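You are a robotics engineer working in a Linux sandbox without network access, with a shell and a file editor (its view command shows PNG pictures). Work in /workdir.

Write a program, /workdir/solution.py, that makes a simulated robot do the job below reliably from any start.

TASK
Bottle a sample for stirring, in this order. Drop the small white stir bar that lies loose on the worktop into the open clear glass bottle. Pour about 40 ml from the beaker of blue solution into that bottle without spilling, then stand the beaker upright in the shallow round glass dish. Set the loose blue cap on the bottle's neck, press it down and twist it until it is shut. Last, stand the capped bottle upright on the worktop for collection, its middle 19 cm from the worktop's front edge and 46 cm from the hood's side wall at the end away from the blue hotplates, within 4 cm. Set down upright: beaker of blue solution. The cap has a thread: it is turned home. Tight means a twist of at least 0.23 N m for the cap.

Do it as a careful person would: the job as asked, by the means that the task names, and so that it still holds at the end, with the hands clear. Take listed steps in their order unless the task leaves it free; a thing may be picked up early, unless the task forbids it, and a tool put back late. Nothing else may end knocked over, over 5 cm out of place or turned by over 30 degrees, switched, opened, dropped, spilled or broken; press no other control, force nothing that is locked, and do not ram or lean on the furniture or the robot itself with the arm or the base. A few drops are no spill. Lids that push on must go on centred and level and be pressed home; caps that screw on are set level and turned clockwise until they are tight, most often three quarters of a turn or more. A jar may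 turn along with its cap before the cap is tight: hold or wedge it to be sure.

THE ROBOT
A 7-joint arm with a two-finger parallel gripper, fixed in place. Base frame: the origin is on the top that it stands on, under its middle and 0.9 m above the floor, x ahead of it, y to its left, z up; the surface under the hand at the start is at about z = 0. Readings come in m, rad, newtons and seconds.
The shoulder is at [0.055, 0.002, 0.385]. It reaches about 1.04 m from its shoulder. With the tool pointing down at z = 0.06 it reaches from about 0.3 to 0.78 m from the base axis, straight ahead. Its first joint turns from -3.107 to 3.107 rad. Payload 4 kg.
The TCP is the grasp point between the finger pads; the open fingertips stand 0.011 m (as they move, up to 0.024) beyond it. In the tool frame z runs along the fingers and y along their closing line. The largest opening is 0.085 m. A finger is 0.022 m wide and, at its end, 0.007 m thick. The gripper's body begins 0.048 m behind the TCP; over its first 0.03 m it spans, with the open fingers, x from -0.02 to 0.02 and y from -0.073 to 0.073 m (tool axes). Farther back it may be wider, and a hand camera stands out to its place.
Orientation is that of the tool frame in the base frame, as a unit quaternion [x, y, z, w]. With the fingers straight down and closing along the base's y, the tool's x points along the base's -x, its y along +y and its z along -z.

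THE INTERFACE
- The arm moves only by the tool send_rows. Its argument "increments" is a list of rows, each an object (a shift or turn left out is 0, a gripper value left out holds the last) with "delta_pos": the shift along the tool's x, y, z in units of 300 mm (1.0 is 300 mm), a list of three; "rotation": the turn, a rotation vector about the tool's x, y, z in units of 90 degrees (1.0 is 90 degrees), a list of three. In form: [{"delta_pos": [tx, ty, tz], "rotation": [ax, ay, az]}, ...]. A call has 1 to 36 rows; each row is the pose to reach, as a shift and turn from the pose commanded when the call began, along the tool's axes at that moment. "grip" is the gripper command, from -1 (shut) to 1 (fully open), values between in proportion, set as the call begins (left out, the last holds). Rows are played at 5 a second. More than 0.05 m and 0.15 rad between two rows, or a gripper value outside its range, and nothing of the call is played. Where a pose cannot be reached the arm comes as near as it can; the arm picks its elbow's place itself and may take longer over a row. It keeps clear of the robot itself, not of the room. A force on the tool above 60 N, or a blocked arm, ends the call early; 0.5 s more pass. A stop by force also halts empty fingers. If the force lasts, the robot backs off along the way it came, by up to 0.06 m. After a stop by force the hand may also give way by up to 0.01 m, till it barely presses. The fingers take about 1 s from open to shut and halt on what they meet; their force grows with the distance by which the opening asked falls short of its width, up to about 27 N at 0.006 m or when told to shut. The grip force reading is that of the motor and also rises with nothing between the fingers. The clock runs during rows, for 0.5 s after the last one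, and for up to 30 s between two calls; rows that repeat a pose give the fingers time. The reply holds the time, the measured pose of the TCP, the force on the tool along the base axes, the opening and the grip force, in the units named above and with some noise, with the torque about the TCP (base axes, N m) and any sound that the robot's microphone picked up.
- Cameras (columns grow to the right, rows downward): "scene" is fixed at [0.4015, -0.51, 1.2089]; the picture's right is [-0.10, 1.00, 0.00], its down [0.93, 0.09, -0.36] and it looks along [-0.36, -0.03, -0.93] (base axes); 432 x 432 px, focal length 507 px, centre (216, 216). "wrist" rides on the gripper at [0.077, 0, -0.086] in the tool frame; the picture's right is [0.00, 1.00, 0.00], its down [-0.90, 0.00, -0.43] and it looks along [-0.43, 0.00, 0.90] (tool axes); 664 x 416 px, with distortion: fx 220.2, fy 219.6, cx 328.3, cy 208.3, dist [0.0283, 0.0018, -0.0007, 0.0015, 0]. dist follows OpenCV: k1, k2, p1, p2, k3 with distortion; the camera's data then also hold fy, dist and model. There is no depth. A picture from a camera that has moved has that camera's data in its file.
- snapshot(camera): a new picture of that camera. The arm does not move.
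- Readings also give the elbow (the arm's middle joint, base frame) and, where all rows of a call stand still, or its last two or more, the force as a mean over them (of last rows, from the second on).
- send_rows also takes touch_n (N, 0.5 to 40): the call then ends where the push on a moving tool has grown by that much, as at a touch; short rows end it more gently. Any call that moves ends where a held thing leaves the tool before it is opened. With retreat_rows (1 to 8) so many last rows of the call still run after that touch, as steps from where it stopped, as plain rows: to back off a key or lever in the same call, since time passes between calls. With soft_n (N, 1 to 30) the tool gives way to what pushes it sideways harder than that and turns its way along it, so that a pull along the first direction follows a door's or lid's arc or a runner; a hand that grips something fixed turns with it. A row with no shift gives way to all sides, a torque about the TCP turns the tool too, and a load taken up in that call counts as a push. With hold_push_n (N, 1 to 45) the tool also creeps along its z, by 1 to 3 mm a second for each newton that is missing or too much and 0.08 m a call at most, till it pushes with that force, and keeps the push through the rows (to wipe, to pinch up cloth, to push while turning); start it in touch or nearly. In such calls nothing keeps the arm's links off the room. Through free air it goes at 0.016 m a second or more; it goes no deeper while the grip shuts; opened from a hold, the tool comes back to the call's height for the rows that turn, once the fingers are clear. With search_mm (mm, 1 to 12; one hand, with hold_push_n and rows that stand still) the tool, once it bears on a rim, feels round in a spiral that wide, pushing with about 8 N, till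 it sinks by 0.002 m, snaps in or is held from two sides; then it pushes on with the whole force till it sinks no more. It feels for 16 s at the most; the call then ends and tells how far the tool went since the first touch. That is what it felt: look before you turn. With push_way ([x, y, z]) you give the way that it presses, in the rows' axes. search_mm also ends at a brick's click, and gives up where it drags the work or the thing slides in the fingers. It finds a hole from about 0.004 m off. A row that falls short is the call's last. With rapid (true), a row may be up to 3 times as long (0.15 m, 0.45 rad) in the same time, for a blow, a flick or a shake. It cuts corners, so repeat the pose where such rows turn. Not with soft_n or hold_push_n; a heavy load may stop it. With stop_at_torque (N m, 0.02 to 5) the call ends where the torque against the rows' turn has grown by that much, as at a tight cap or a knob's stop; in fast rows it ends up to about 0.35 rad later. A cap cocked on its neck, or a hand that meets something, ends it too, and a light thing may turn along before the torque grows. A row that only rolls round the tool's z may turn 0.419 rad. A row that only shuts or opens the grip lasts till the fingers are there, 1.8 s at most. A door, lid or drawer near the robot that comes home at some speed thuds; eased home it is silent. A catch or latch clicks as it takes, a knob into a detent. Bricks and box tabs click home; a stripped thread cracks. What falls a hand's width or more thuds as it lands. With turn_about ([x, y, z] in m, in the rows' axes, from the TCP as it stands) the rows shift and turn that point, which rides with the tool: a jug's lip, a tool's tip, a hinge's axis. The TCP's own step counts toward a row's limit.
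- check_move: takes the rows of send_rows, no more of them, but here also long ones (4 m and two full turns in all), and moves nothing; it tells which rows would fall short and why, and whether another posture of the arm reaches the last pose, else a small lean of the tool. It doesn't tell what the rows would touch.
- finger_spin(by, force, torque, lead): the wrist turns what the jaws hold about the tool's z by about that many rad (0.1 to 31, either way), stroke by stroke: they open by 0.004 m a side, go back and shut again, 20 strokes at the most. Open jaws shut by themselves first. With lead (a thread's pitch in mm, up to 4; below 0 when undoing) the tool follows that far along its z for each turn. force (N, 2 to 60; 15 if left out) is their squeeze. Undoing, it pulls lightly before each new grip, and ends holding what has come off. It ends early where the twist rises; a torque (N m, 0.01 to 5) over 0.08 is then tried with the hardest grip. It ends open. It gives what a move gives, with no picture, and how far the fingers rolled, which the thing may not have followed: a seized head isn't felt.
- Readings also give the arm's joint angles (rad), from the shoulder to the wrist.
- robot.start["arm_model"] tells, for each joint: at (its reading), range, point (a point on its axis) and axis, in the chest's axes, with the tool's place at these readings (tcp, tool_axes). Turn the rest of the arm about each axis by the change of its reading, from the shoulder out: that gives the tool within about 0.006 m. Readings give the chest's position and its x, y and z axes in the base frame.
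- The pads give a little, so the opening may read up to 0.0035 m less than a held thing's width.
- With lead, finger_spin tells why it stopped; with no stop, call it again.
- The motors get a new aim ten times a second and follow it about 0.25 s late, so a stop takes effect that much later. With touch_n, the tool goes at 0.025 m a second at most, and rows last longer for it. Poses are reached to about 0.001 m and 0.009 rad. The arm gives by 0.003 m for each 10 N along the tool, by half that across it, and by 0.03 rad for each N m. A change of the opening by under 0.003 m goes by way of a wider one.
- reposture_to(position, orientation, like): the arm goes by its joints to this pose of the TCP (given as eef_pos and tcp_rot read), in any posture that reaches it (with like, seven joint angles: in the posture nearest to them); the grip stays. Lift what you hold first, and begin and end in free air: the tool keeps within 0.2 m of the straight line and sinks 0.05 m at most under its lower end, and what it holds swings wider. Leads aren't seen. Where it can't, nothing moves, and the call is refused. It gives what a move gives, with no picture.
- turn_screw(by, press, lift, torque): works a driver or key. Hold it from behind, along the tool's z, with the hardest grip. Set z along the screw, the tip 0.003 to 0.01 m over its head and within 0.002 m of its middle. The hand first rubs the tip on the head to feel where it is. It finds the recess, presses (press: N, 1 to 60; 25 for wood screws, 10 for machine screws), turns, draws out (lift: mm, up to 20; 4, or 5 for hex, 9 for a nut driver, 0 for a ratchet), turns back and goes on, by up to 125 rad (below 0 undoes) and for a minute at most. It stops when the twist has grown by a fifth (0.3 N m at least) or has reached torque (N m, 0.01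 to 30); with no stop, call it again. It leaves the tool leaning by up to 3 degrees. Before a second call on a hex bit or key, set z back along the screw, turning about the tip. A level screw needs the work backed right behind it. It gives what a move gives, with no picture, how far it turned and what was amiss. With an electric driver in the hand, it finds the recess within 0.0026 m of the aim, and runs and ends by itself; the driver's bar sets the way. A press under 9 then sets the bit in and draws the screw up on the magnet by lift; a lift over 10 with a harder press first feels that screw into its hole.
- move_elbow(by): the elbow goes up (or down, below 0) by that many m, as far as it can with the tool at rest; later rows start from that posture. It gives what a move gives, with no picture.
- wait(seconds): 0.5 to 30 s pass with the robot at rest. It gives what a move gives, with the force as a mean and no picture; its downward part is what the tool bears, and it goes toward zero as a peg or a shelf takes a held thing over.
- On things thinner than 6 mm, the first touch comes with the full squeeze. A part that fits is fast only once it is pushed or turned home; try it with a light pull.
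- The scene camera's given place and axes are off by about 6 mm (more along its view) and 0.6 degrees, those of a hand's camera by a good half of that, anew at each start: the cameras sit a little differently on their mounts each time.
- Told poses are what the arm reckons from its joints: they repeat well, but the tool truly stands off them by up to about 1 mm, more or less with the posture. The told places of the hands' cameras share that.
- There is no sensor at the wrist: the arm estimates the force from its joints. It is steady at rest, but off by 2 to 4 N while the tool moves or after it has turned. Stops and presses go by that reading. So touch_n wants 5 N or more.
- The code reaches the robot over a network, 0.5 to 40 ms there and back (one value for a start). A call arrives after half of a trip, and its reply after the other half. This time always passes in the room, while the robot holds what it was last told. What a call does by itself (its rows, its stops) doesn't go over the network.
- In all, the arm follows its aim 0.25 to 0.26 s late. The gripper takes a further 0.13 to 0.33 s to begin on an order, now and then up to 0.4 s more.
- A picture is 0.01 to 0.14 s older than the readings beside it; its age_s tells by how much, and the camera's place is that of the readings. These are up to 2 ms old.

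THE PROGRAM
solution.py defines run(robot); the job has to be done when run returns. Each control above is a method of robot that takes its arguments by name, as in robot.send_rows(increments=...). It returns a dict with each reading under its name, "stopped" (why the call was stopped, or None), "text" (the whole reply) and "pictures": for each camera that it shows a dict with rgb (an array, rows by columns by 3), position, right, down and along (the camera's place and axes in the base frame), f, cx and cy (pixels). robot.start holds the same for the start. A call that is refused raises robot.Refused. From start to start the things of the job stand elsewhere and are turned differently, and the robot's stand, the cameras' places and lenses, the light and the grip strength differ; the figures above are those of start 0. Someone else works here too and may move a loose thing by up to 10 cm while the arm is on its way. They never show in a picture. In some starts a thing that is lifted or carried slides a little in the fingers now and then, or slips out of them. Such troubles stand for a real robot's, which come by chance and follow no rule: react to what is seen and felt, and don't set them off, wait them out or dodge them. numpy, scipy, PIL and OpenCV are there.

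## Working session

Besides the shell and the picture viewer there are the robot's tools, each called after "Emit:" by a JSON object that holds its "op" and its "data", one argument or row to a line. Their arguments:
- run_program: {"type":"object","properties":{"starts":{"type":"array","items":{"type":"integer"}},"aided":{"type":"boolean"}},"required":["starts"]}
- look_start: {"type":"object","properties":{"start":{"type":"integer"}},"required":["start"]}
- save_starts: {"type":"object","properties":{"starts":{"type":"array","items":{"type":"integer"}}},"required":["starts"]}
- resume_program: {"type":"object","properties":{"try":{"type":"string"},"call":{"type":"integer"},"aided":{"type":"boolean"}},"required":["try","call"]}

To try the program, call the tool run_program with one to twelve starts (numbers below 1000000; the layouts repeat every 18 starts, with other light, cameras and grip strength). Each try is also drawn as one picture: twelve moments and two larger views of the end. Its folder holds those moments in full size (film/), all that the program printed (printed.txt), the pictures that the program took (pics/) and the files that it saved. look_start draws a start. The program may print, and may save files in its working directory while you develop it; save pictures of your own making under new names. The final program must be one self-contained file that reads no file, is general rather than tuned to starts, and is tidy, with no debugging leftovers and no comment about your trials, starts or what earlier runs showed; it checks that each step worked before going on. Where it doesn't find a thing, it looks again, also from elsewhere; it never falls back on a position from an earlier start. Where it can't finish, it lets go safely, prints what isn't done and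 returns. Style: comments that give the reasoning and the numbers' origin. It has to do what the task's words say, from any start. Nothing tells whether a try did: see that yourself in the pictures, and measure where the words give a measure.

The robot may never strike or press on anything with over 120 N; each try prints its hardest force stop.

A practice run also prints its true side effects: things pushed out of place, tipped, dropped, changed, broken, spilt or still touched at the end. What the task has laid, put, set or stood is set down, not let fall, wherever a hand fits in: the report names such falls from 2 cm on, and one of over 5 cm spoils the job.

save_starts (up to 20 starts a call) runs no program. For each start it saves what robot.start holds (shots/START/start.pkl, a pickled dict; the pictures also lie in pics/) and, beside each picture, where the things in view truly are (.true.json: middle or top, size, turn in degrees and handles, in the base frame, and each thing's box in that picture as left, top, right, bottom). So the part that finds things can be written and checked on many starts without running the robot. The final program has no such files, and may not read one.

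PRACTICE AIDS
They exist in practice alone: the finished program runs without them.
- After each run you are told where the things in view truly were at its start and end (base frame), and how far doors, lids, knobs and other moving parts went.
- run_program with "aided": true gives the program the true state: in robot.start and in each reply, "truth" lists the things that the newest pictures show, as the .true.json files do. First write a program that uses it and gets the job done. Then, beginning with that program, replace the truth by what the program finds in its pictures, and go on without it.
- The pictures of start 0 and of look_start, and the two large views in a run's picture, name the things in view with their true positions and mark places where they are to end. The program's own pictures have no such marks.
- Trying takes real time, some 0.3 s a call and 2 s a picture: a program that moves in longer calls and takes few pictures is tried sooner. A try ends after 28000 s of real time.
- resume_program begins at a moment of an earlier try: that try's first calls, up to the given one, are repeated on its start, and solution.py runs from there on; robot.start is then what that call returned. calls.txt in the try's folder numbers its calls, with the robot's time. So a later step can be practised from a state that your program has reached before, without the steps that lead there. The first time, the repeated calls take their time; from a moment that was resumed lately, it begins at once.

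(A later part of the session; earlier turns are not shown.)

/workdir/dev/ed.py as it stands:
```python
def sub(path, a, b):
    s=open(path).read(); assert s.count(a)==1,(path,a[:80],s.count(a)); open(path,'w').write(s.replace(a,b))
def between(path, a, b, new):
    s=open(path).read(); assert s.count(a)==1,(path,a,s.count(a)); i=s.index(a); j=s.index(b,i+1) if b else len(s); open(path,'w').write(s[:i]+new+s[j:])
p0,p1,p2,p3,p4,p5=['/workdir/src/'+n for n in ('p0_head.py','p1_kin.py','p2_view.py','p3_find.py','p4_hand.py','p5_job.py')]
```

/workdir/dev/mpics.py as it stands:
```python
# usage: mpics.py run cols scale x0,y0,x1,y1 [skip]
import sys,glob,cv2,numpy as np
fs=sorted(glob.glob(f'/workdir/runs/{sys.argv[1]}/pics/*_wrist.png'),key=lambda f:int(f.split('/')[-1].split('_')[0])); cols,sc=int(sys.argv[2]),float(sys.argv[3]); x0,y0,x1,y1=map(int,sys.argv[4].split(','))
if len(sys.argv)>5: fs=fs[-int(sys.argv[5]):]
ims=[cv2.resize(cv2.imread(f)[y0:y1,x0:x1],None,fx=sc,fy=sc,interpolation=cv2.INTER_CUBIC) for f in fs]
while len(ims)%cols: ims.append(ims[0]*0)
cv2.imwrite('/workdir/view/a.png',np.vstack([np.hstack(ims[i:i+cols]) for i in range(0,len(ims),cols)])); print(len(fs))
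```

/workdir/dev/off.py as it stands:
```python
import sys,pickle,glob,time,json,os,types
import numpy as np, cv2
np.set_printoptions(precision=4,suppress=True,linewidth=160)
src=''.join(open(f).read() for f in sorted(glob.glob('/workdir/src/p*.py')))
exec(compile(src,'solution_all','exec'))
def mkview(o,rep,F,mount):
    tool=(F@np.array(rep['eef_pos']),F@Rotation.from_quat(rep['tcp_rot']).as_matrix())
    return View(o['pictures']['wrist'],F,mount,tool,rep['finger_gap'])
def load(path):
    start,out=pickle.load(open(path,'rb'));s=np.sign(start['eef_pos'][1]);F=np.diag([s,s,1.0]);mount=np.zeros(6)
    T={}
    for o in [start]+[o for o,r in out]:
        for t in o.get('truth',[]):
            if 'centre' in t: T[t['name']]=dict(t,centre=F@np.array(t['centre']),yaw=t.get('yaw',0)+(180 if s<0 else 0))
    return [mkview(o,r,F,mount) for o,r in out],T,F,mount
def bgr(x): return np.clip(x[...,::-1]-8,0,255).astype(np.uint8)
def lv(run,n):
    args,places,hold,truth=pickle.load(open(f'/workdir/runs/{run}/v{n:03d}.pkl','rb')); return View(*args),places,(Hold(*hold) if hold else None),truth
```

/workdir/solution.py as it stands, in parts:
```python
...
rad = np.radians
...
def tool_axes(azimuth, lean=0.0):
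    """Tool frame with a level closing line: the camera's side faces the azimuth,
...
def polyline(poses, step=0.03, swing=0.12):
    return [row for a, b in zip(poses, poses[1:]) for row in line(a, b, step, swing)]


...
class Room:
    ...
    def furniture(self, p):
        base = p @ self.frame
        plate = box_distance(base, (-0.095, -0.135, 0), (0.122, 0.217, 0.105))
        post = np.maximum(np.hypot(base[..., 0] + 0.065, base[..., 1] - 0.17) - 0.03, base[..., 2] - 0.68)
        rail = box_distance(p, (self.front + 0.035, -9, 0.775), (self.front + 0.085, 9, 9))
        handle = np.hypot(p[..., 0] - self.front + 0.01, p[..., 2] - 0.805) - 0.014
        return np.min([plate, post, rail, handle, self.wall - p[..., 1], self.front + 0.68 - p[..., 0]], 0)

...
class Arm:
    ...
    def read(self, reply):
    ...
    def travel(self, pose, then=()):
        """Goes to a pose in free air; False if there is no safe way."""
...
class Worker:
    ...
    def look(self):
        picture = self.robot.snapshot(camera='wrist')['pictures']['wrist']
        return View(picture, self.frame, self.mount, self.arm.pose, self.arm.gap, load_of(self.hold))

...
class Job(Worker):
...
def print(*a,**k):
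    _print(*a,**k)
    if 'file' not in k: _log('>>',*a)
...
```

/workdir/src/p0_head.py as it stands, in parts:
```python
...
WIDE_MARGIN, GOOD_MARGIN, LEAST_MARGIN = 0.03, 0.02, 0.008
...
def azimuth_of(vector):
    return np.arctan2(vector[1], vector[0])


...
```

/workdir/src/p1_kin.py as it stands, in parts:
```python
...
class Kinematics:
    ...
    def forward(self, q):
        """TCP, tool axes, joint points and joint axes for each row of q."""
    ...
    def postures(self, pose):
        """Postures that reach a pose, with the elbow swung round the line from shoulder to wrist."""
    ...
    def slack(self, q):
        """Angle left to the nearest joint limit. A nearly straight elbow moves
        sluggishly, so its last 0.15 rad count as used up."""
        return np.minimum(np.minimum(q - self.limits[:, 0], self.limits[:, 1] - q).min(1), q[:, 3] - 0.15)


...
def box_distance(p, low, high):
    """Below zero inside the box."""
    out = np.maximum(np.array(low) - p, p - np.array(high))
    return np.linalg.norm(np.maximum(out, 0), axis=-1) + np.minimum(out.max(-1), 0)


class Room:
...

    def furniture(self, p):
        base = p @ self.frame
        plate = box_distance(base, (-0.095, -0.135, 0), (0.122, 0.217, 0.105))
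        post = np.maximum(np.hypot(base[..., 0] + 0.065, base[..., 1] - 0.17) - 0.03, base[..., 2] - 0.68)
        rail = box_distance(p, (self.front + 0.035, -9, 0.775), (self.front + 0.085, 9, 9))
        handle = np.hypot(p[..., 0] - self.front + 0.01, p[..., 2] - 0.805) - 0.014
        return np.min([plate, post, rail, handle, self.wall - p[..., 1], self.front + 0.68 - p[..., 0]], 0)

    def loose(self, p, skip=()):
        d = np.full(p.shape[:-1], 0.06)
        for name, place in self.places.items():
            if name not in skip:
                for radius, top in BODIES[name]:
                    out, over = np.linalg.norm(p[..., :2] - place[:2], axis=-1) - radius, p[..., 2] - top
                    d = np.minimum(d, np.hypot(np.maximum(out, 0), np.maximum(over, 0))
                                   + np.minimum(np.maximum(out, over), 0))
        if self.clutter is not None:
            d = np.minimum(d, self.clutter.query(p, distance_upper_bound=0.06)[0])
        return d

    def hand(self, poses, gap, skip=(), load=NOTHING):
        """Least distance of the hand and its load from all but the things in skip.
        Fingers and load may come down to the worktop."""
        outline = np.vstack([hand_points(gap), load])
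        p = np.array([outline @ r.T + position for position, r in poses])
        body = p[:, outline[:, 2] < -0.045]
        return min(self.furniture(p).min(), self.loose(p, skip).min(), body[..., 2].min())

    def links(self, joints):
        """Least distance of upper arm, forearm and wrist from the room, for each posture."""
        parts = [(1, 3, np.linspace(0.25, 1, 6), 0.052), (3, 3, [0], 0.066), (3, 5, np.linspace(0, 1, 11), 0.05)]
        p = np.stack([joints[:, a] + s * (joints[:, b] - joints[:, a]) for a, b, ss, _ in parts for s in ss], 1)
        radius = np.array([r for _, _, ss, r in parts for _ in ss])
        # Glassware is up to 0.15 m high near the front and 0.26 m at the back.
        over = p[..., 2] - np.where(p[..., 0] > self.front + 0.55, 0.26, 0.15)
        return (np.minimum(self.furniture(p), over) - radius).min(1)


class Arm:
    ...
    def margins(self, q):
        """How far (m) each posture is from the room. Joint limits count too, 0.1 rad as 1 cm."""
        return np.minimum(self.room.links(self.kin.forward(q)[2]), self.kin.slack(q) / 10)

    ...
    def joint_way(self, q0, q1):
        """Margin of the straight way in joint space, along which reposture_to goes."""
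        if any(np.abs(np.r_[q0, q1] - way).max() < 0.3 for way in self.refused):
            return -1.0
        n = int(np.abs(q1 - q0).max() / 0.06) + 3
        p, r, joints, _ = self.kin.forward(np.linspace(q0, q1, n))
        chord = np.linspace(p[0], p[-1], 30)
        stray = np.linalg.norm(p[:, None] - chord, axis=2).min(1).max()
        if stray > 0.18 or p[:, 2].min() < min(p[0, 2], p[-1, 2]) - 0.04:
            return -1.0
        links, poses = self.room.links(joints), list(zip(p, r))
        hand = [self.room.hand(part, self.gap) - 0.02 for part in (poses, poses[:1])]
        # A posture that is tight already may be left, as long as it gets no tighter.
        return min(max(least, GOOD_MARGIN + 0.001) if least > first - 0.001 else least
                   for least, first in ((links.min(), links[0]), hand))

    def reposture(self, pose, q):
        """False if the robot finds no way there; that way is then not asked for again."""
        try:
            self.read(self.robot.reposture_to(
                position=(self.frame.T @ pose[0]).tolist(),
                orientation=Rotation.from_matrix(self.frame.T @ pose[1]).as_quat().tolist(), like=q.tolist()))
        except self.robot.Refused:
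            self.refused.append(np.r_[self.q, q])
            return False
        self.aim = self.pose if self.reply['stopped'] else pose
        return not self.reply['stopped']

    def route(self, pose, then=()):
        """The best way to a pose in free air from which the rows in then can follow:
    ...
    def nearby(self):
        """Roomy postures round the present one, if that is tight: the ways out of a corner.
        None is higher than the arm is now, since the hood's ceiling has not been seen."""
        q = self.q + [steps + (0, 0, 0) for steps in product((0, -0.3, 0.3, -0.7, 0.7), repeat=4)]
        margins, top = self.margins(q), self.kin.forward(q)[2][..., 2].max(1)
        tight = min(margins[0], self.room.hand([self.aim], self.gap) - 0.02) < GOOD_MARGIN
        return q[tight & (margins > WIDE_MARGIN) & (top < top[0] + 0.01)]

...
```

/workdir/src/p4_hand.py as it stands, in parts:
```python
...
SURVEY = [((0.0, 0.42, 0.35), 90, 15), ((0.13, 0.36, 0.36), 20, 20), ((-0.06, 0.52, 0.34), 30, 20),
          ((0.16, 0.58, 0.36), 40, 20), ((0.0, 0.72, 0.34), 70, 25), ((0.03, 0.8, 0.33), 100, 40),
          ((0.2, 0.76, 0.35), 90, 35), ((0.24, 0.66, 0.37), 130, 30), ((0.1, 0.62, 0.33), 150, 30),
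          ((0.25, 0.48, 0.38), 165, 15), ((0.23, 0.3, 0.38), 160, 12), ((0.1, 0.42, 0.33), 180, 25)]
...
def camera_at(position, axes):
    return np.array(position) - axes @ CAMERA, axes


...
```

View /workdir/runs/035_start58/film.png

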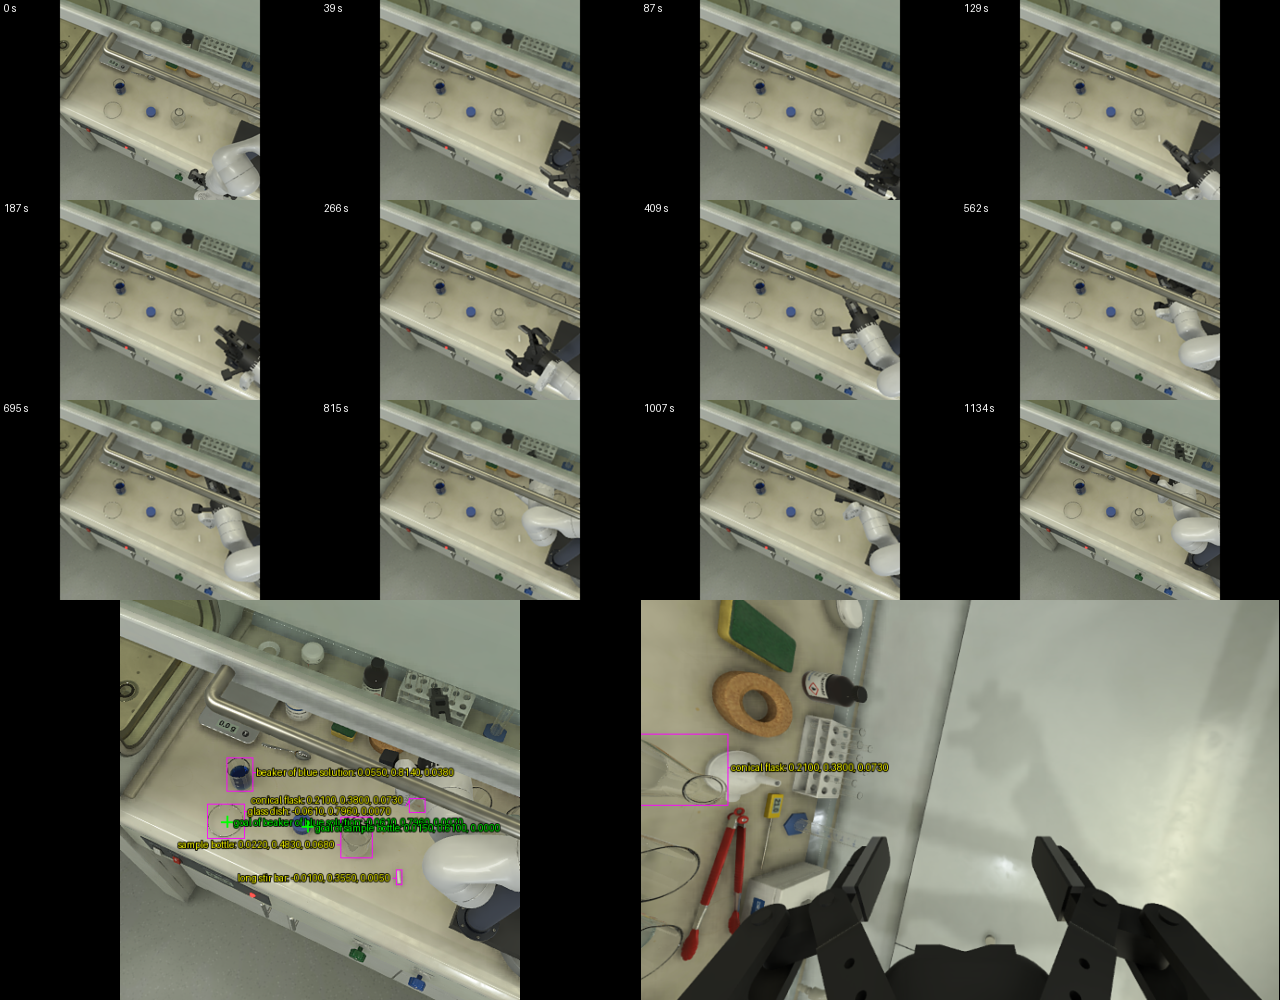

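```bash
cd /workdir && cat > dev/exp_post.py <<'E'

def run(robot):
    j=Job(robot); a=j.arm
    def check(poses):
        rows=polyline([a.aim]+poses,0.12,0.45); p0,r0=a.aim
        inc=[{'delta_pos':(r0.T@(p-p0)/0.3).tolist(),'rotation':(Rotation.from_matrix(r0.T@r).as_rotvec()/(np.pi/2)).tolist()} for p,r in rows]
        return len(rows),robot.check_move(increments=inc)['text']
    R=tool_axes(rad(180),rad(90))
    for z in (0.6,0.66,0.7,0.74,0.78,0.82,0.86,0.9):
        n,t=check([(np.array([0.05,0.3,z]),R),(np.array([0.05,0.17,z]),R),(np.array([-0.07,0.17,z]),R),(np.array([-0.15,0.17,z]),R)])
        print(z,n,t[:500].replace('\n',' | '))
E
cat src/p*.py dev/exp_post.py > solution.py
```

```text
(no output)
```

Emit:
{"op": "run_program", "data": {
  "starts": [35],
  "aided": true
}}

```text
start 35: the program ran to its end; ended at 0 s after 8 calls; force stops 0; side effects: none; picture: runs/036_start35/film.png
truly, at the start (base frame, m): long stir bar middle [0.036, 0.258, 0.005], turned 157.0 degrees; sample bottle middle [0.018, 0.548, 0.068], turned -179.0 degrees; beaker of blue solution middle [0.116, 0.58, 0.038], turned -82.0 degrees; glass dish middle [0.003, 0.735, 0.007], turned 39.0 degrees; hood worktop front top [0.015, 0.41, 0.0], turned -90.0 degrees; test tube middle [0.458, 0.408, 0.079], turned 107.0 degrees; measuring cylinder middle [0.47, 0.27, 0.125], turned -90.0 degrees; conical flask middle [0.21, 0.38, 0.073], turned -90.0 degrees; test tube middle [0.488, 0.378, 0.079], turned 144.0 degrees; test tube middle [0.458, 0.469, 0.079], turned 119.0 degrees; small funnel middle [0.33, 0.38, 0.048], turned -90.0 degrees; test tube middle [0.49, 0.438, 0.079], turned 108.0 degrees; test tube middle [0.454, 0.499, 0.079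], turned 158.0 degrees; lab beaker middle [0.21, 0.26, 0.048], turned -50.0 degrees; test tube middle [0.454, 0.529, 0.079], turned 158.0 degrees; test tube middle [0.49, 0.499, 0.079], turned 120.0 degrees
truly, at the end (base frame, m): long stir bar middle [0.036, 0.258, 0.005], turned 157.0 degrees; sample bottle middle [0.018, 0.548, 0.068], turned -179.0 degrees; beaker of blue solution middle [0.116, 0.58, 0.038], turned -82.0 degrees; glass dish middle [0.003, 0.735, 0.007], turned 39.0 degrees; hood worktop front top [0.015, 0.41, 0.0], turned -90.0 degrees; test tube middle [0.458, 0.408, 0.079], turned 107.0 degrees; measuring cylinder middle [0.47, 0.27, 0.125], turned -90.0 degrees; conical flask middle [0.21, 0.38, 0.073], turned -90.0 degrees; test tube middle [0.488, 0.378, 0.079], turned 144.0 degrees; test tube middle [0.458, 0.469, 0.079], turned 119.0 degrees; small funnel middle [0.33, 0.38, 0.048], turned -90.0 degrees; test tube middle [0.49, 0.438, 0.079], turned 108.0 degrees; test tube middle [0.454, 0.499, 0.079], turned 158.0 degrees; lab beaker middle [0.21, 0.26, 0.048], turned -50.0 degrees; test tube middle [0.454, 0.529, 0.079], turned 158.0 degrees; test tube middle [0.49, 0.499, 0.079], turned 120.0 degrees
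0.6 9 would fall short: row 9 (row 9: the arm would meet the robot's body; short by 0.076 m and 0.0 rad; no clear posture reaches the last pose from here)
0.66 9 would fall short: row 9 (row 9: the arm would meet the robot's body; short by 0.076 m and 0.0 rad; no clear posture reaches the last pose from here)
0.7 9 would fall short: row 9 (row 9: the arm would meet the robot's body; short by 0.076 m and 0.0 rad; no clear posture reaches the last pose from here)
0.74 9 would fall short: row 8, 9 (row 8: the arm would meet the robot's body; short by 0.01 m and 0.0 rad; no clear posture reaches the last pose from here)
0.78 9 would fall short: row 8, 9 (row 8: the arm would meet the robot's body; short by 0.043 m and 0.0 rad; no clear posture reaches the last pose from here)
0.82 9 would fall short: row 7, 8, 9 (row 7: the arm would meet the robot's body; short by 0.031 m and 0.0 rad; no clear posture reaches the last pose from here)
0.86 10 would fall short: row 3, 4, 8, 9, 10 (row 3: joint 6 at its end (1 is at the shoulder); short by 0.094 m and 0.297 rad; no clear posture reaches the last pose from here)
0.9 10 would fall short: row 2, 3, 4, 5, 6, 7, 9, 10 (row 2: joint 6 at its end (1 is at the shoulder); short by 0.022 m and 0.07 rad; no clear posture reaches the last pose from here; it does with the tool turned by [0.0, -0.262, 0.0] rad about the base axes)
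```

```bash
cd /workdir && cat > /tmp/e.py <<'E'
exec(open('/workdir/dev/ed.py').read())
sub(p1,"        post = np.maximum(np.hypot(base[..., 0] + 0.065, base[..., 1] - 0.17) - 0.03, base[..., 2] - 0.68)\n","        post = np.hypot(base[..., 0] + 0.065, base[..., 1] - 0.17) - 0.03\n")
E
python3 /tmp/e.py; cat > dev/exp_post.py <<'E'

def run(robot):
    j=Job(robot); a=j.arm
    for p,az,l in (((0.12,0.42,0.62),200,110),((0.1,0.45,0.62),205,120),((0.2,0.3,0.66),180,125),((0.05,0.5,0.55),215,115),((0.18,0.42,0.55),195,125)):
        ok=a.travel((np.array(p),tool_axes(rad(az),rad(l))))
        print(p,az,l,ok,np.round(a.q,2),a.reply['stopped'],[x for x in a.reply['text'].split('\n') if 'leant' in x])
        if ok: j.look()
E
cat src/p*.py dev/exp_post.py > solution.py
```

```text
(no output)
```

Emit:
{"op": "run_program", "data": {
  "starts": [35],
  "aided": true
}}

```text
start 35: the program ran to its end; ended at 21 s after 7 calls; force stops 0; side effects: none; picture: runs/037_start35/film.png
truly, at the start (base frame, m): long stir bar middle [0.036, 0.258, 0.005], turned 157.0 degrees; sample bottle middle [0.018, 0.548, 0.068], turned -179.0 degrees; beaker of blue solution middle [0.116, 0.58, 0.038], turned -82.0 degrees; glass dish middle [0.003, 0.735, 0.007], turned 39.0 degrees; hood worktop front top [0.015, 0.41, 0.0], turned -90.0 degrees; test tube middle [0.458, 0.408, 0.079], turned 107.0 degrees; measuring cylinder middle [0.47, 0.27, 0.125], turned -90.0 degrees; conical flask middle [0.21, 0.38, 0.073], turned -90.0 degrees; test tube middle [0.488, 0.378, 0.079], turned 144.0 degrees; test tube middle [0.458, 0.469, 0.079], turned 119.0 degrees; small funnel middle [0.33, 0.38, 0.048], turned -90.0 degrees; test tube middle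 [0.49, 0.438, 0.079], turned 108.0 degrees; test tube middle [0.454, 0.499, 0.079], turned 158.0 degrees; lab beaker middle [0.21, 0.26, 0.048], turned -50.0 degrees; test tube middle [0.454, 0.529, 0.079], turned 158.0 degrees; test tube middle [0.49, 0.499, 0.079], turned 120.0 degrees
truly, at the end (base frame, m): long stir bar middle [0.036, 0.258, 0.005], turned 157.0 degrees; sample bottle middle [0.018, 0.548, 0.068], turned -179.0 degrees; beaker of blue solution middle [0.116, 0.58, 0.038], turned -82.0 degrees; glass dish middle [0.003, 0.735, 0.007], turned 39.0 degrees; hood worktop front top [0.015, 0.41, 0.0], turned -90.0 degrees
truly, parts that move: digital scale tare button slides from 0 (shut) to 2 (open) mm: -0 at the start, -0 to -0 on the way, -0 at the end
(0.12, 0.42, 0.62) 200 110 True [ 0.56  1.28 -1.38  1.07 -0.71  1.88  1.48] None []
(0.1, 0.45, 0.62) 205 120 True [ 0.68  1.39 -1.44  1.04 -0.76  1.84  1.44] None []
(0.2, 0.3, 0.66) 180 125 False [ 0.68  1.39 -1.44  1.04 -0.76  1.84  1.44] None []
(0.05, 0.5, 0.55) 215 115 False [ 0.68  1.39 -1.44  1.04 -0.76  1.84  1.44] None []
(0.18, 0.42, 0.55) 195 125 False [ 0.68  1.39 -1.44  1.04 -0.76  1.84  1.44] None []
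```

Emit:
{"op": "save_starts", "data": {
  "starts": [59,60,61,62,63,64,65,66,67,68,69,70,71,72,73,74,75,76,77,78]
}}

```text
shots/59: start.pkl, pics/000_scene.true.json, pics/000_wrist.true.json
shots/60: start.pkl, pics/000_scene.true.json, pics/000_wrist.true.json
shots/61: start.pkl, pics/000_scene.true.json, pics/000_wrist.true.json
shots/62: start.pkl, pics/000_scene.true.json, pics/000_wrist.true.json
shots/63: start.pkl, pics/000_scene.true.json, pics/000_wrist.true.json
shots/64: start.pkl, pics/000_scene.true.json, pics/000_wrist.true.json
shots/65: start.pkl, pics/000_scene.true.json, pics/000_wrist.true.json
shots/66: start.pkl, pics/000_scene.true.json, pics/000_wrist.true.json
start 67: the simulator could not run this start; take another
shots/68: start.pkl, pics/000_scene.true.json, pics/000_wrist.true.json
shots/69: start.pkl, pics/000_scene.true.json, pics/000_wrist.true.json
shots/70: start.pkl, pics/000_scene.true.json, pics/000_wrist.true.json
shots/71: start.pkl, pics/000_scene.true.json, pics/000_wrist.true.json
shots/72: start.pkl, pics/000_scene.true.json, pics/000_wrist.true.json
shots/73: start.pkl, pics/000_scene.true.json, pics/000_wrist.true.json
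shots/74: start.pkl, pics/000_scene.true.json, pics/000_wrist.true.json
shots/75: start.pkl, pics/000_scene.true.json, pics/000_wrist.true.json
shots/76: start.pkl, pics/000_scene.true.json, pics/000_wrist.true.json
shots/77: start.pkl, pics/000_scene.true.json, pics/000_wrist.true.json
shots/78: start.pkl, pics/000_scene.true.json, pics/000_wrist.true.json
```

Emit:
{"op": "save_starts", "data": {
  "starts": [79,80,81,82,83,84,85,86,87,88,89,90,91,92,93,94,95,96,97,98]
}}

```text
shots/79: start.pkl, pics/000_scene.true.json, pics/000_wrist.true.json
shots/80: start.pkl, pics/000_scene.true.json, pics/000_wrist.true.json
shots/81: start.pkl, pics/000_scene.true.json, pics/000_wrist.true.json
shots/82: start.pkl, pics/000_scene.true.json, pics/000_wrist.true.json
shots/83: start.pkl, pics/000_scene.true.json, pics/000_wrist.true.json
shots/84: start.pkl, pics/000_scene.true.json, pics/000_wrist.true.json
shots/85: start.pkl, pics/000_scene.true.json, pics/000_wrist.true.json
shots/86: start.pkl, pics/000_scene.true.json, pics/000_wrist.true.json
shots/87: start.pkl, pics/000_scene.true.json, pics/000_wrist.true.json
shots/88: start.pkl, pics/000_scene.true.json, pics/000_wrist.true.json
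shots/89: start.pkl, pics/000_scene.true.json, pics/000_wrist.true.json
shots/90: start.pkl, pics/000_scene.true.json, pics/000_wrist.true.json
shots/91: start.pkl, pics/000_scene.true.json, pics/000_wrist.true.json
shots/92: start.pkl, pics/000_scene.true.json, pics/000_wrist.true.json
start 93: the simulator could not run this start; take another
shots/94: start.pkl, pics/000_scene.true.json, pics/000_wrist.true.json
shots/95: start.pkl, pics/000_scene.true.json, pics/000_wrist.true.json
shots/96: start.pkl, pics/000_scene.true.json, pics/000_wrist.true.json
shots/97: start.pkl, pics/000_scene.true.json, pics/000_wrist.true.json
shots/98: start.pkl, pics/000_scene.true.json, pics/000_wrist.true.json
```

Emit:
{"op": "save_starts", "data": {
  "starts": [99,100,101,102,103,104,105,106,107,108,109,110,111,112,113,114,115,116,117,118]
}}

```text
shots/99: start.pkl, pics/000_scene.true.json, pics/000_wrist.true.json
shots/100: start.pkl, pics/000_scene.true.json, pics/000_wrist.true.json
shots/101: start.pkl, pics/000_scene.true.json, pics/000_wrist.true.json
shots/102: start.pkl, pics/000_scene.true.json, pics/000_wrist.true.json
shots/103: start.pkl, pics/000_scene.true.json, pics/000_wrist.true.json
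shots/104: start.pkl, pics/000_scene.true.json, pics/000_wrist.true.json
shots/105: start.pkl, pics/000_scene.true.json, pics/000_wrist.true.json
shots/106: start.pkl, pics/000_scene.true.json, pics/000_wrist.true.json
start 107: the simulator could not run this start; take another
shots/108: start.pkl, pics/000_scene.true.json, pics/000_wrist.true.json
shots/109: start.pkl, pics/000_scene.true.json, pics/000_wrist.true.json
shots/110: start.pkl, pics/000_scene.true.json, pics/000_wrist.true.json
shots/111: start.pkl, pics/000_scene.true.json, pics/000_wrist.true.json
start 112: the simulator could not run this start; take another
shots/113: start.pkl, pics/000_scene.true.json, pics/000_wrist.true.json
shots/114: start.pkl, pics/000_scene.true.json, pics/000_wrist.true.json
shots/115: start.pkl, pics/000_scene.true.json, pics/000_wrist.true.json
start 116: the simulator could not run this start; take another
shots/117: start.pkl, pics/000_scene.true.json, pics/000_wrist.true.json
shots/118: start.pkl, pics/000_scene.true.json, pics/000_wrist.true.json
```

```bash
cd /workdir && ls runs/037_start35/pics && python3 dev/mpics.py 037_start35 2 1 0,0,664,416; cat > dev/tstart.py <<'E'
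exec(open('/workdir/dev/off.py').read())
class R: pass
N=0
for n in sorted(map(int,os.listdir('/workdir/shots'))):
    if not os.path.exists(f'/workdir/shots/{n}/start.pkl'): continue
    r=R(); r.start=pickle.load(open(f'/workdir/shots/{n}/start.pkl','rb')); N+=1
    j=Job(r); a=j.arm
    p,rr,joints,_=a.kin.forward(a.q[None])
    pose=camera_at(SURVEY[0][0],tool_axes(rad(SURVEY[0][1]),rad(SURVEY[0][2])))
    m,stops=a.route(pose)
    if m<0.018 or j.room.links(joints)[0]<-0.015 or len(stops)!=1:
        print(n,n%18,int(j.frame[0,0]),np.round(a.pose[0],3),'az%.0f l%.0f'%(np.degrees(azimuth_of(a.pose[1][:,0])),np.degrees(np.arcsin(a.pose[1][2,0]))),np.round(a.q,2),'elbow',np.round(joints[0,3],3),'links %.3f hand %.3f route %.3f %d'%(j.room.links(joints)[0],j.room.hand([a.pose],a.gap),m,len(stops)))
print(N)
E
python3 dev/tstart.py
```

```text
000_scene.json
000_scene.png
000_wrist.json
000_wrist.png
006_wrist.json
006_wrist.png
009_wrist.json
009_wrist.png
3
14 14 1 [-0.153  0.344  0.436] az180 l0 [ 1.3   0.53 -1.36  1.48  0.52  1.54  0.5 ] elbow [0.125 0.197 0.751] links -0.022 hand 0.038 route 0.021 1
25 7 1 [-0.148  0.346  0.4  ] az-180 l0 [ 1.26  0.66 -1.49  1.57  0.66  1.52  0.37] elbow [0.147 0.238 0.721] links 0.013 hand 0.060 route 0.023 0
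28 10 1 [0.227 0.134 0.579] az158 l-16 [ 0.64 -0.58 -0.03  1.78  0.    1.43  2.15] elbow [-0.121 -0.142  0.737] links -0.029 hand 0.060 route 0.021 2
37 1 1 [-0.091  0.365  0.432] az-180 l-0 [ 1.29  0.32 -0.92  1.52  0.26  1.42  0.92] elbow [0.103 0.121 0.786] links -0.017 hand 0.043 route 0.021 1
58 4 1 [-0.258  0.274  0.374] az180 l0 [ 2.21  0.31 -0.29  1.6   0.09  1.24  0.62] elbow [-0.012  0.106  0.786] links -0.055 hand 0.060 route -0.060 0
80 8 1 [-0.079  0.368  0.448] az-180 l0 [ 1.45  0.25 -0.62  1.49  0.14  1.45  1.06] elbow [0.078 0.097 0.794] links -0.029 hand 0.027 route 0.021 1
88 16 1 [-0.113  0.359  0.437] az180 l0 [ 1.16  0.62 -1.53  1.49  0.62  1.61  0.49] elbow [0.167 0.215 0.731] links -0.022 hand 0.038 route 0.021 1
92 2 1 [-0.15   0.435  0.382] az-180 l0 [ 1.62  0.52 -0.67  1.36  0.32  1.37  0.86] elbow [0.057 0.205 0.752] links 0.014 hand 0.060 route 0.019 0
103 13 1 [-0.174  0.334  0.395] az180 l0 [ 1.35  0.64 -1.44  1.57  0.64  1.49  0.32] elbow [0.126 0.238 0.726] links 0.014 hand 0.060 route 0.024 0
105 15 -1 [-0.141  0.409  0.387] az0 l0 [-1.79  0.33 -0.56  1.57  0.18  1.29 -1.94] elbow [-0.025  0.13   0.784] links -0.018 hand 0.060 route 0.021 1
111 3 1 [0.228 0.125 0.566] az153 l-16 [ 0.57 -0.59 -0.06  1.82  0.01  1.42  2.11] elbow [-0.133 -0.131  0.735] links -0.030 hand 0.060 route 0.021 2
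106
```

View /workdir/view/a.png

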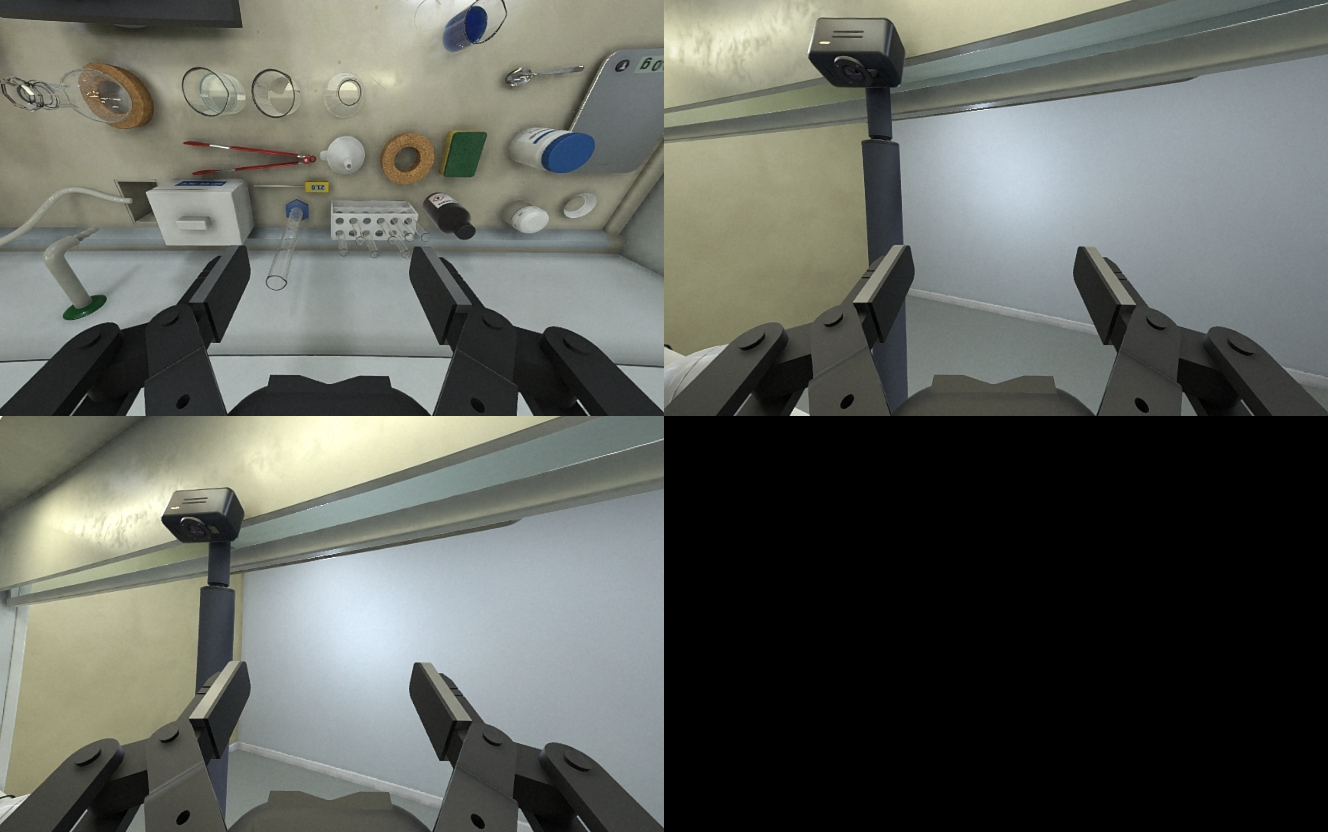

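```bash
cd /workdir && cat > /tmp/e.py <<'E'
exec(open('/workdir/dev/ed.py').read())
between(p1,"    def furniture(self, p):","    def loose(self",'''    def furniture(self, p):
        """Distances from the stand's plate, post and camera head, the sash's rail and handle, and two walls."""
        base = p @ self.frame
        return np.array([box_distance(base, (-0.095, -0.135, 0), (0.122, 0.217, 0.105)),
                         np.hypot(base[..., 0] + 0.065, base[..., 1] - 0.17) - 0.03,
                         box_distance(base, (-0.11, 0.12, 0.86), (-0.02, 0.22, 0.94)),
                         box_distance(p, (self.front + 0.035, -9, 0.775), (self.front + 0.085, 9, 9)),
                         np.hypot(p[..., 0] - self.front + 0.01, p[..., 2] - 0.805) - 0.014,
                         self.wall - p[..., 1], self.front + 0.68 - p[..., 0]])

''')
sub(p1,'''"""Least distance of upper arm, forearm and wrist from the room, for each posture."""''','''"""Least distance of upper arm, forearm and wrist from the room, indexed [obstacle, posture]."""''')
sub(p1,"        return (np.minimum(self.furniture(p), over) - radius).min(1)\n","        return (np.concatenate([self.furniture(p), [over]]) - radius).min(2)\n")
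sub(p1,"self.room.links(self.kin.forward(q)[2]), self.kin.slack(q) / 10)","self.room.links(self.kin.forward(q)[2]).min(0), self.kin.slack(q) / 10)")
between(p1,"        links, poses = self.room.links(joints), list(zip(p, r))\n","    def reposture(self",'''        links, poses = self.room.links(joints), list(zip(p, r))
        least = np.r_[links.min(1), self.room.hand(poses, self.gap) - 0.02]
        first = np.r_[links[:, 0], self.room.hand(poses[:1], self.gap) - 0.02]
        # What is close already may be left, as long as it comes no closer.
        return np.where(least > first - 0.001, np.maximum(least, GOOD_MARGIN + 0.001), least).min()

''')
E
python3 /tmp/e.py; cat > dev/t58.py <<'E'
exec(open('/workdir/dev/off.py').read())
class R: pass
r=R(); r.start=pickle.load(open(f'/workdir/shots/58/start.pkl','rb')); j=Job(r); a=j.arm
print(j.room.links(a.kin.forward(a.q[None])[2]).T)
# post and head from the two pictures
import json
def ray(n,uv):
    d=json.load(open(f'/workdir/runs/037_start35/pics/{n}_wrist.json')); K=np.array([[d['f'],0,d['cx']],[0,d['fy'],d['cy']],[0,0,1]])
    x=cv2.undistortPoints(np.array([[uv]],float),K,np.array(d['dist']))[0,0]; v=x[0]*np.array(d['right'])+x[1]*np.array(d['down'])+np.array(d['along'])
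    return np.array(d['position']),v/np.linalg.norm(v)
for name,u1,u2 in (('step',(216,141),(217,171)),('neck',(214,88),(220,126)),('head top left',(152,19),(175,74)),('head top right',(226,17),(232,72)),('head bottom left',(146,62),(162,103))):
    out=[]
    for n,u in (('006',u1),('009',u2)):
        p,v=ray(n,u); t=((np.array([-0.065,0.17])-p[:2])@v[:2])/(v[:2]@v[:2]); out.append(np.round(p+t*v,3))
    print(name,*out)
pose=camera_at(SURVEY[0][0],tool_axes(rad(SURVEY[0][1]),rad(SURVEY[0][2]))); goals=a.kin.postures(pose); goals=goals[a.margins(goals)>0.03]
near=[q for q in a.nearby() if a.joint_way(a.q,q)>=LEAST_MARGIN]; print(len(a.nearby()),len(near))
for q2,q4,q6 in ((-1.1,2.1,1.3),(-0.9,2.1,1.4),(-1.2,2.2,1.2),(-0.8,2.3,1.3)):
    F={az:np.array([az,q2,0,q4,0,q6,a.q[6]]) for az in np.arange(1.0,3.01,0.2).round(1)}
    print(q2,q4,q6,'in',[(az,int(a.joint_way(a.q,f)>=LEAST_MARGIN),sum(a.joint_way(q,f)>=LEAST_MARGIN for q in near)) for az,f in F.items() if az>2],
      'turn %.3f'%a.joint_way(F[2.8],F[1.2]),'out',[(az,round(max(a.joint_way(f,g) for g in goals),3)) for az,f in F.items() if az<2])
E
python3 dev/t58.py | sed 's/np.float64//g;s/np.int64//g'
```

```text
[[ 0.328  -0.0554  0.0101 -0.0294  0.0208  0.7458  0.4077  0.283 ]]
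step [-0.059  0.165  0.737] [-0.058  0.164  0.738]
neck [-0.061  0.166  0.817] [-0.06   0.166  0.818]
head top left [-0.004  0.128  0.883] [-0.002  0.135  0.884]
head top right [-0.077  0.182  0.922] [-0.073  0.177  0.922]
head bottom left [0.006 0.124 0.827] [0.012 0.13  0.83 ]
50 0
-1.1 2.1 1.3 in [((2.2), 0, 0), ((2.4), 0, 0), ((2.6), 0, 0), ((2.8), 0, 0), ((3.0), 0, 0)] turn 0.004 out [((1.0), (-0.001)), ((1.2), (0.002)), ((1.4), (-0.014)), ((1.6), (-0.028)), ((1.8), (-0.045))]
-0.9 2.1 1.4 in [((2.2), 0, 0), ((2.4), 0, 0), ((2.6), 0, 0), ((2.8), 0, 0), ((3.0), 0, 0)] turn -0.007 out [((1.0), (-0.006)), ((1.2), (0.014)), ((1.4), (-0.005)), ((1.6), (-0.022)), ((1.8), (-0.042))]
-1.2 2.2 1.2 in [((2.2), 0, 0), ((2.4), 0, 0), ((2.6), 0, 0), ((2.8), 0, 0), ((3.0), 0, 0)] turn 0.004 out [((1.0), (0.002)), ((1.2), (-0.002)), ((1.4), (-0.016)), ((1.6), (-0.031)), ((1.8), (-0.043))]
-0.8 2.3 1.3 in [((2.2), 0, 0), ((2.4), 0, 0), ((2.6), 0, 0), ((2.8), 0, 0), ((3.0), 0, 0)] turn -0.020 out [((1.0), (-0.009)), ((1.2), (0.019)), ((1.4), (0.001)), ((1.6), (-0.018)), ((1.8), (-0.036))]
```

```bash
cd /workdir && cat > /tmp/e.py <<'E'
exec(open('/workdir/dev/ed.py').read())
sub(p1,"box_distance(base, (-0.11, 0.12, 0.86), (-0.02, 0.22, 0.94))","box_distance(base, (-0.1, 0.125, 0.825), (0.005, 0.21, 0.925))")
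E
python3 /tmp/e.py; cat > dev/t58.py <<'E'
exec(open('/workdir/dev/off.py').read())
class R: pass
pose=camera_at(SURVEY[0][0],tool_axes(rad(SURVEY[0][1]),rad(SURVEY[0][2])))
for n in (58,28):
  r=R(); r.start=pickle.load(open(f'/workdir/shots/{n}/start.pkl','rb')); j=Job(r); a=j.arm
  print(j.room.links(a.kin.forward(a.q[None])[2]).T)
  goals=a.kin.postures(pose); goals=goals[a.margins(goals)>0.03]
  for seed in range(3):
    rng=np.random.default_rng(seed); ways=[[a.q]]; t=time.time(); ends=[a.q]
    for it in range(6000):
        target=rng.uniform(*a.kin.limits.T); target[0]=a.q[0]+rng.uniform(-1.5,1)
        way=ways[np.abs(np.array(ends)-target)[:,:4].sum(1).argmin()] if rng.random()<0.7 else ways[rng.integers(len(ways))]
        q=way[-1]+np.clip(target-way[-1],-0.5,0.5)*rng.random(7)*[1,1,1,1,0.5,1,0]
        p,rr,J,_=a.kin.forward(q[None])
        own=np.linalg.norm(np.linspace(J[0,0],J[0,1],3).tolist()+np.linspace(J[0,1],J[0,3],6).tolist()-p[0],axis=1).min()
        if a.kin.slack(q[None])[0]<0.1 or p[0,2]<0.35 or max(J[0,:,2].max(),p[0,2])>0.88 or own<0.17: continue
        if a.joint_way(way[-1],q)>=LEAST_MARGIN:
            ways.append(way+[q]); ends.append(q)
            g=goals[np.abs(goals-q).sum(1).argmin()]
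            if a.joint_way(q,g)>=LEAST_MARGIN: print(n,'found',it,len(ways),len(way),'%.0fs'%(time.time()-t)); print(np.round(way+[q],2)) if seed==0 else 0; break
    else: print(n,'none',len(ways),'%.0fs'%(time.time()-t),np.round(np.min(ends,0),2),np.round(np.max(ends,0),2))
E
timeout 550 python3 dev/t58.py
```

```text
[[ 0.328  -0.0554 -0.0223 -0.0294  0.0208  0.7458  0.4077  0.283 ]]
58 found 1507 315 25 10s
[[ 2.21  0.31 -0.29  1.6   0.09  1.24  0.62]
 [ 2.04  0.13 -0.64  1.85 -0.03  1.02  0.62]
 [ 1.95 -0.07 -0.66  2.02 -0.03  0.77  0.62]
 [ 1.88 -0.07 -0.9   2.04 -0.07  0.46  0.62]
 [ 2.11 -0.09 -1.11  2.21  0.14  0.42  0.62]
 [ 1.84 -0.41 -1.52  2.09  0.12  0.52  0.62]
 [ 1.98 -0.59 -1.5   1.96  0.22  0.26  0.62]
 [ 2.04 -0.51 -1.5   1.9   0.14  0.71  0.62]
 [ 1.57 -0.47 -1.69  1.85  0.17  0.53  0.62]
 [ 1.57 -0.81 -1.55  1.83  0.3   1.03  0.62]
 [ 1.52 -0.85 -1.26  1.5   0.28  0.66  0.62]
 [ 1.36 -0.89 -1.21  1.47  0.07  0.57  0.62]
 [ 1.32 -1.24 -0.88  1.32 -0.09  0.62  0.62]
 [ 1.49 -1.33 -0.85  1.19 -0.1   0.62  0.62]
 [ 1.44 -1.77 -0.74  1.17  0.02  0.74  0.62]
 [ 1.22 -1.89 -0.33  1.16  0.04  1.22  0.62]
 [ 1.34 -1.93 -0.01  0.72  0.02  1.03  0.62]
 [ 1.3  -1.96  0.31  0.54  0.21  0.54  0.62]
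 [ 1.14 -1.66  0.68  0.73 -0.02  0.62  0.62]
 [ 1.42 -1.85  0.73  1.03  0.14  0.52  0.62]
 [ 1.48 -1.81  0.74  1.49 -0.06  0.14  0.62]
 [ 1.48 -1.86  0.63  1.53 -0.26 -0.14  0.62]
 [ 1.68 -1.6   0.63  1.87 -0.35  0.27  0.62]
 [ 1.52 -1.5   0.61  2.26 -0.13  0.1   0.62]
 [ 1.13 -1.22  0.74  2.11 -0.34  0.38  0.62]
 [ 1.13 -0.92  0.67  2.07 -0.29  0.73  0.62]]
58 found 2050 445 37 12s
58 found 1558 338 25 7s
[[ 0.3158  0.1247  0.0753 -0.029   0.0132  0.9748  0.35    0.2708]]
28 found 67 11 3 0s
[[ 0.64 -0.58 -0.03  1.78  0.    1.43  2.15]
 [ 0.61 -0.66  0.41  2.1   0.02  1.33  2.15]
 [ 0.97 -0.94  0.9   2.13 -0.23  1.12  2.15]
 [ 1.19 -1.1   0.52  2.14 -0.22  1.11  2.15]]
28 found 139 20 6 1s
28 found 88 18 3 0s
```

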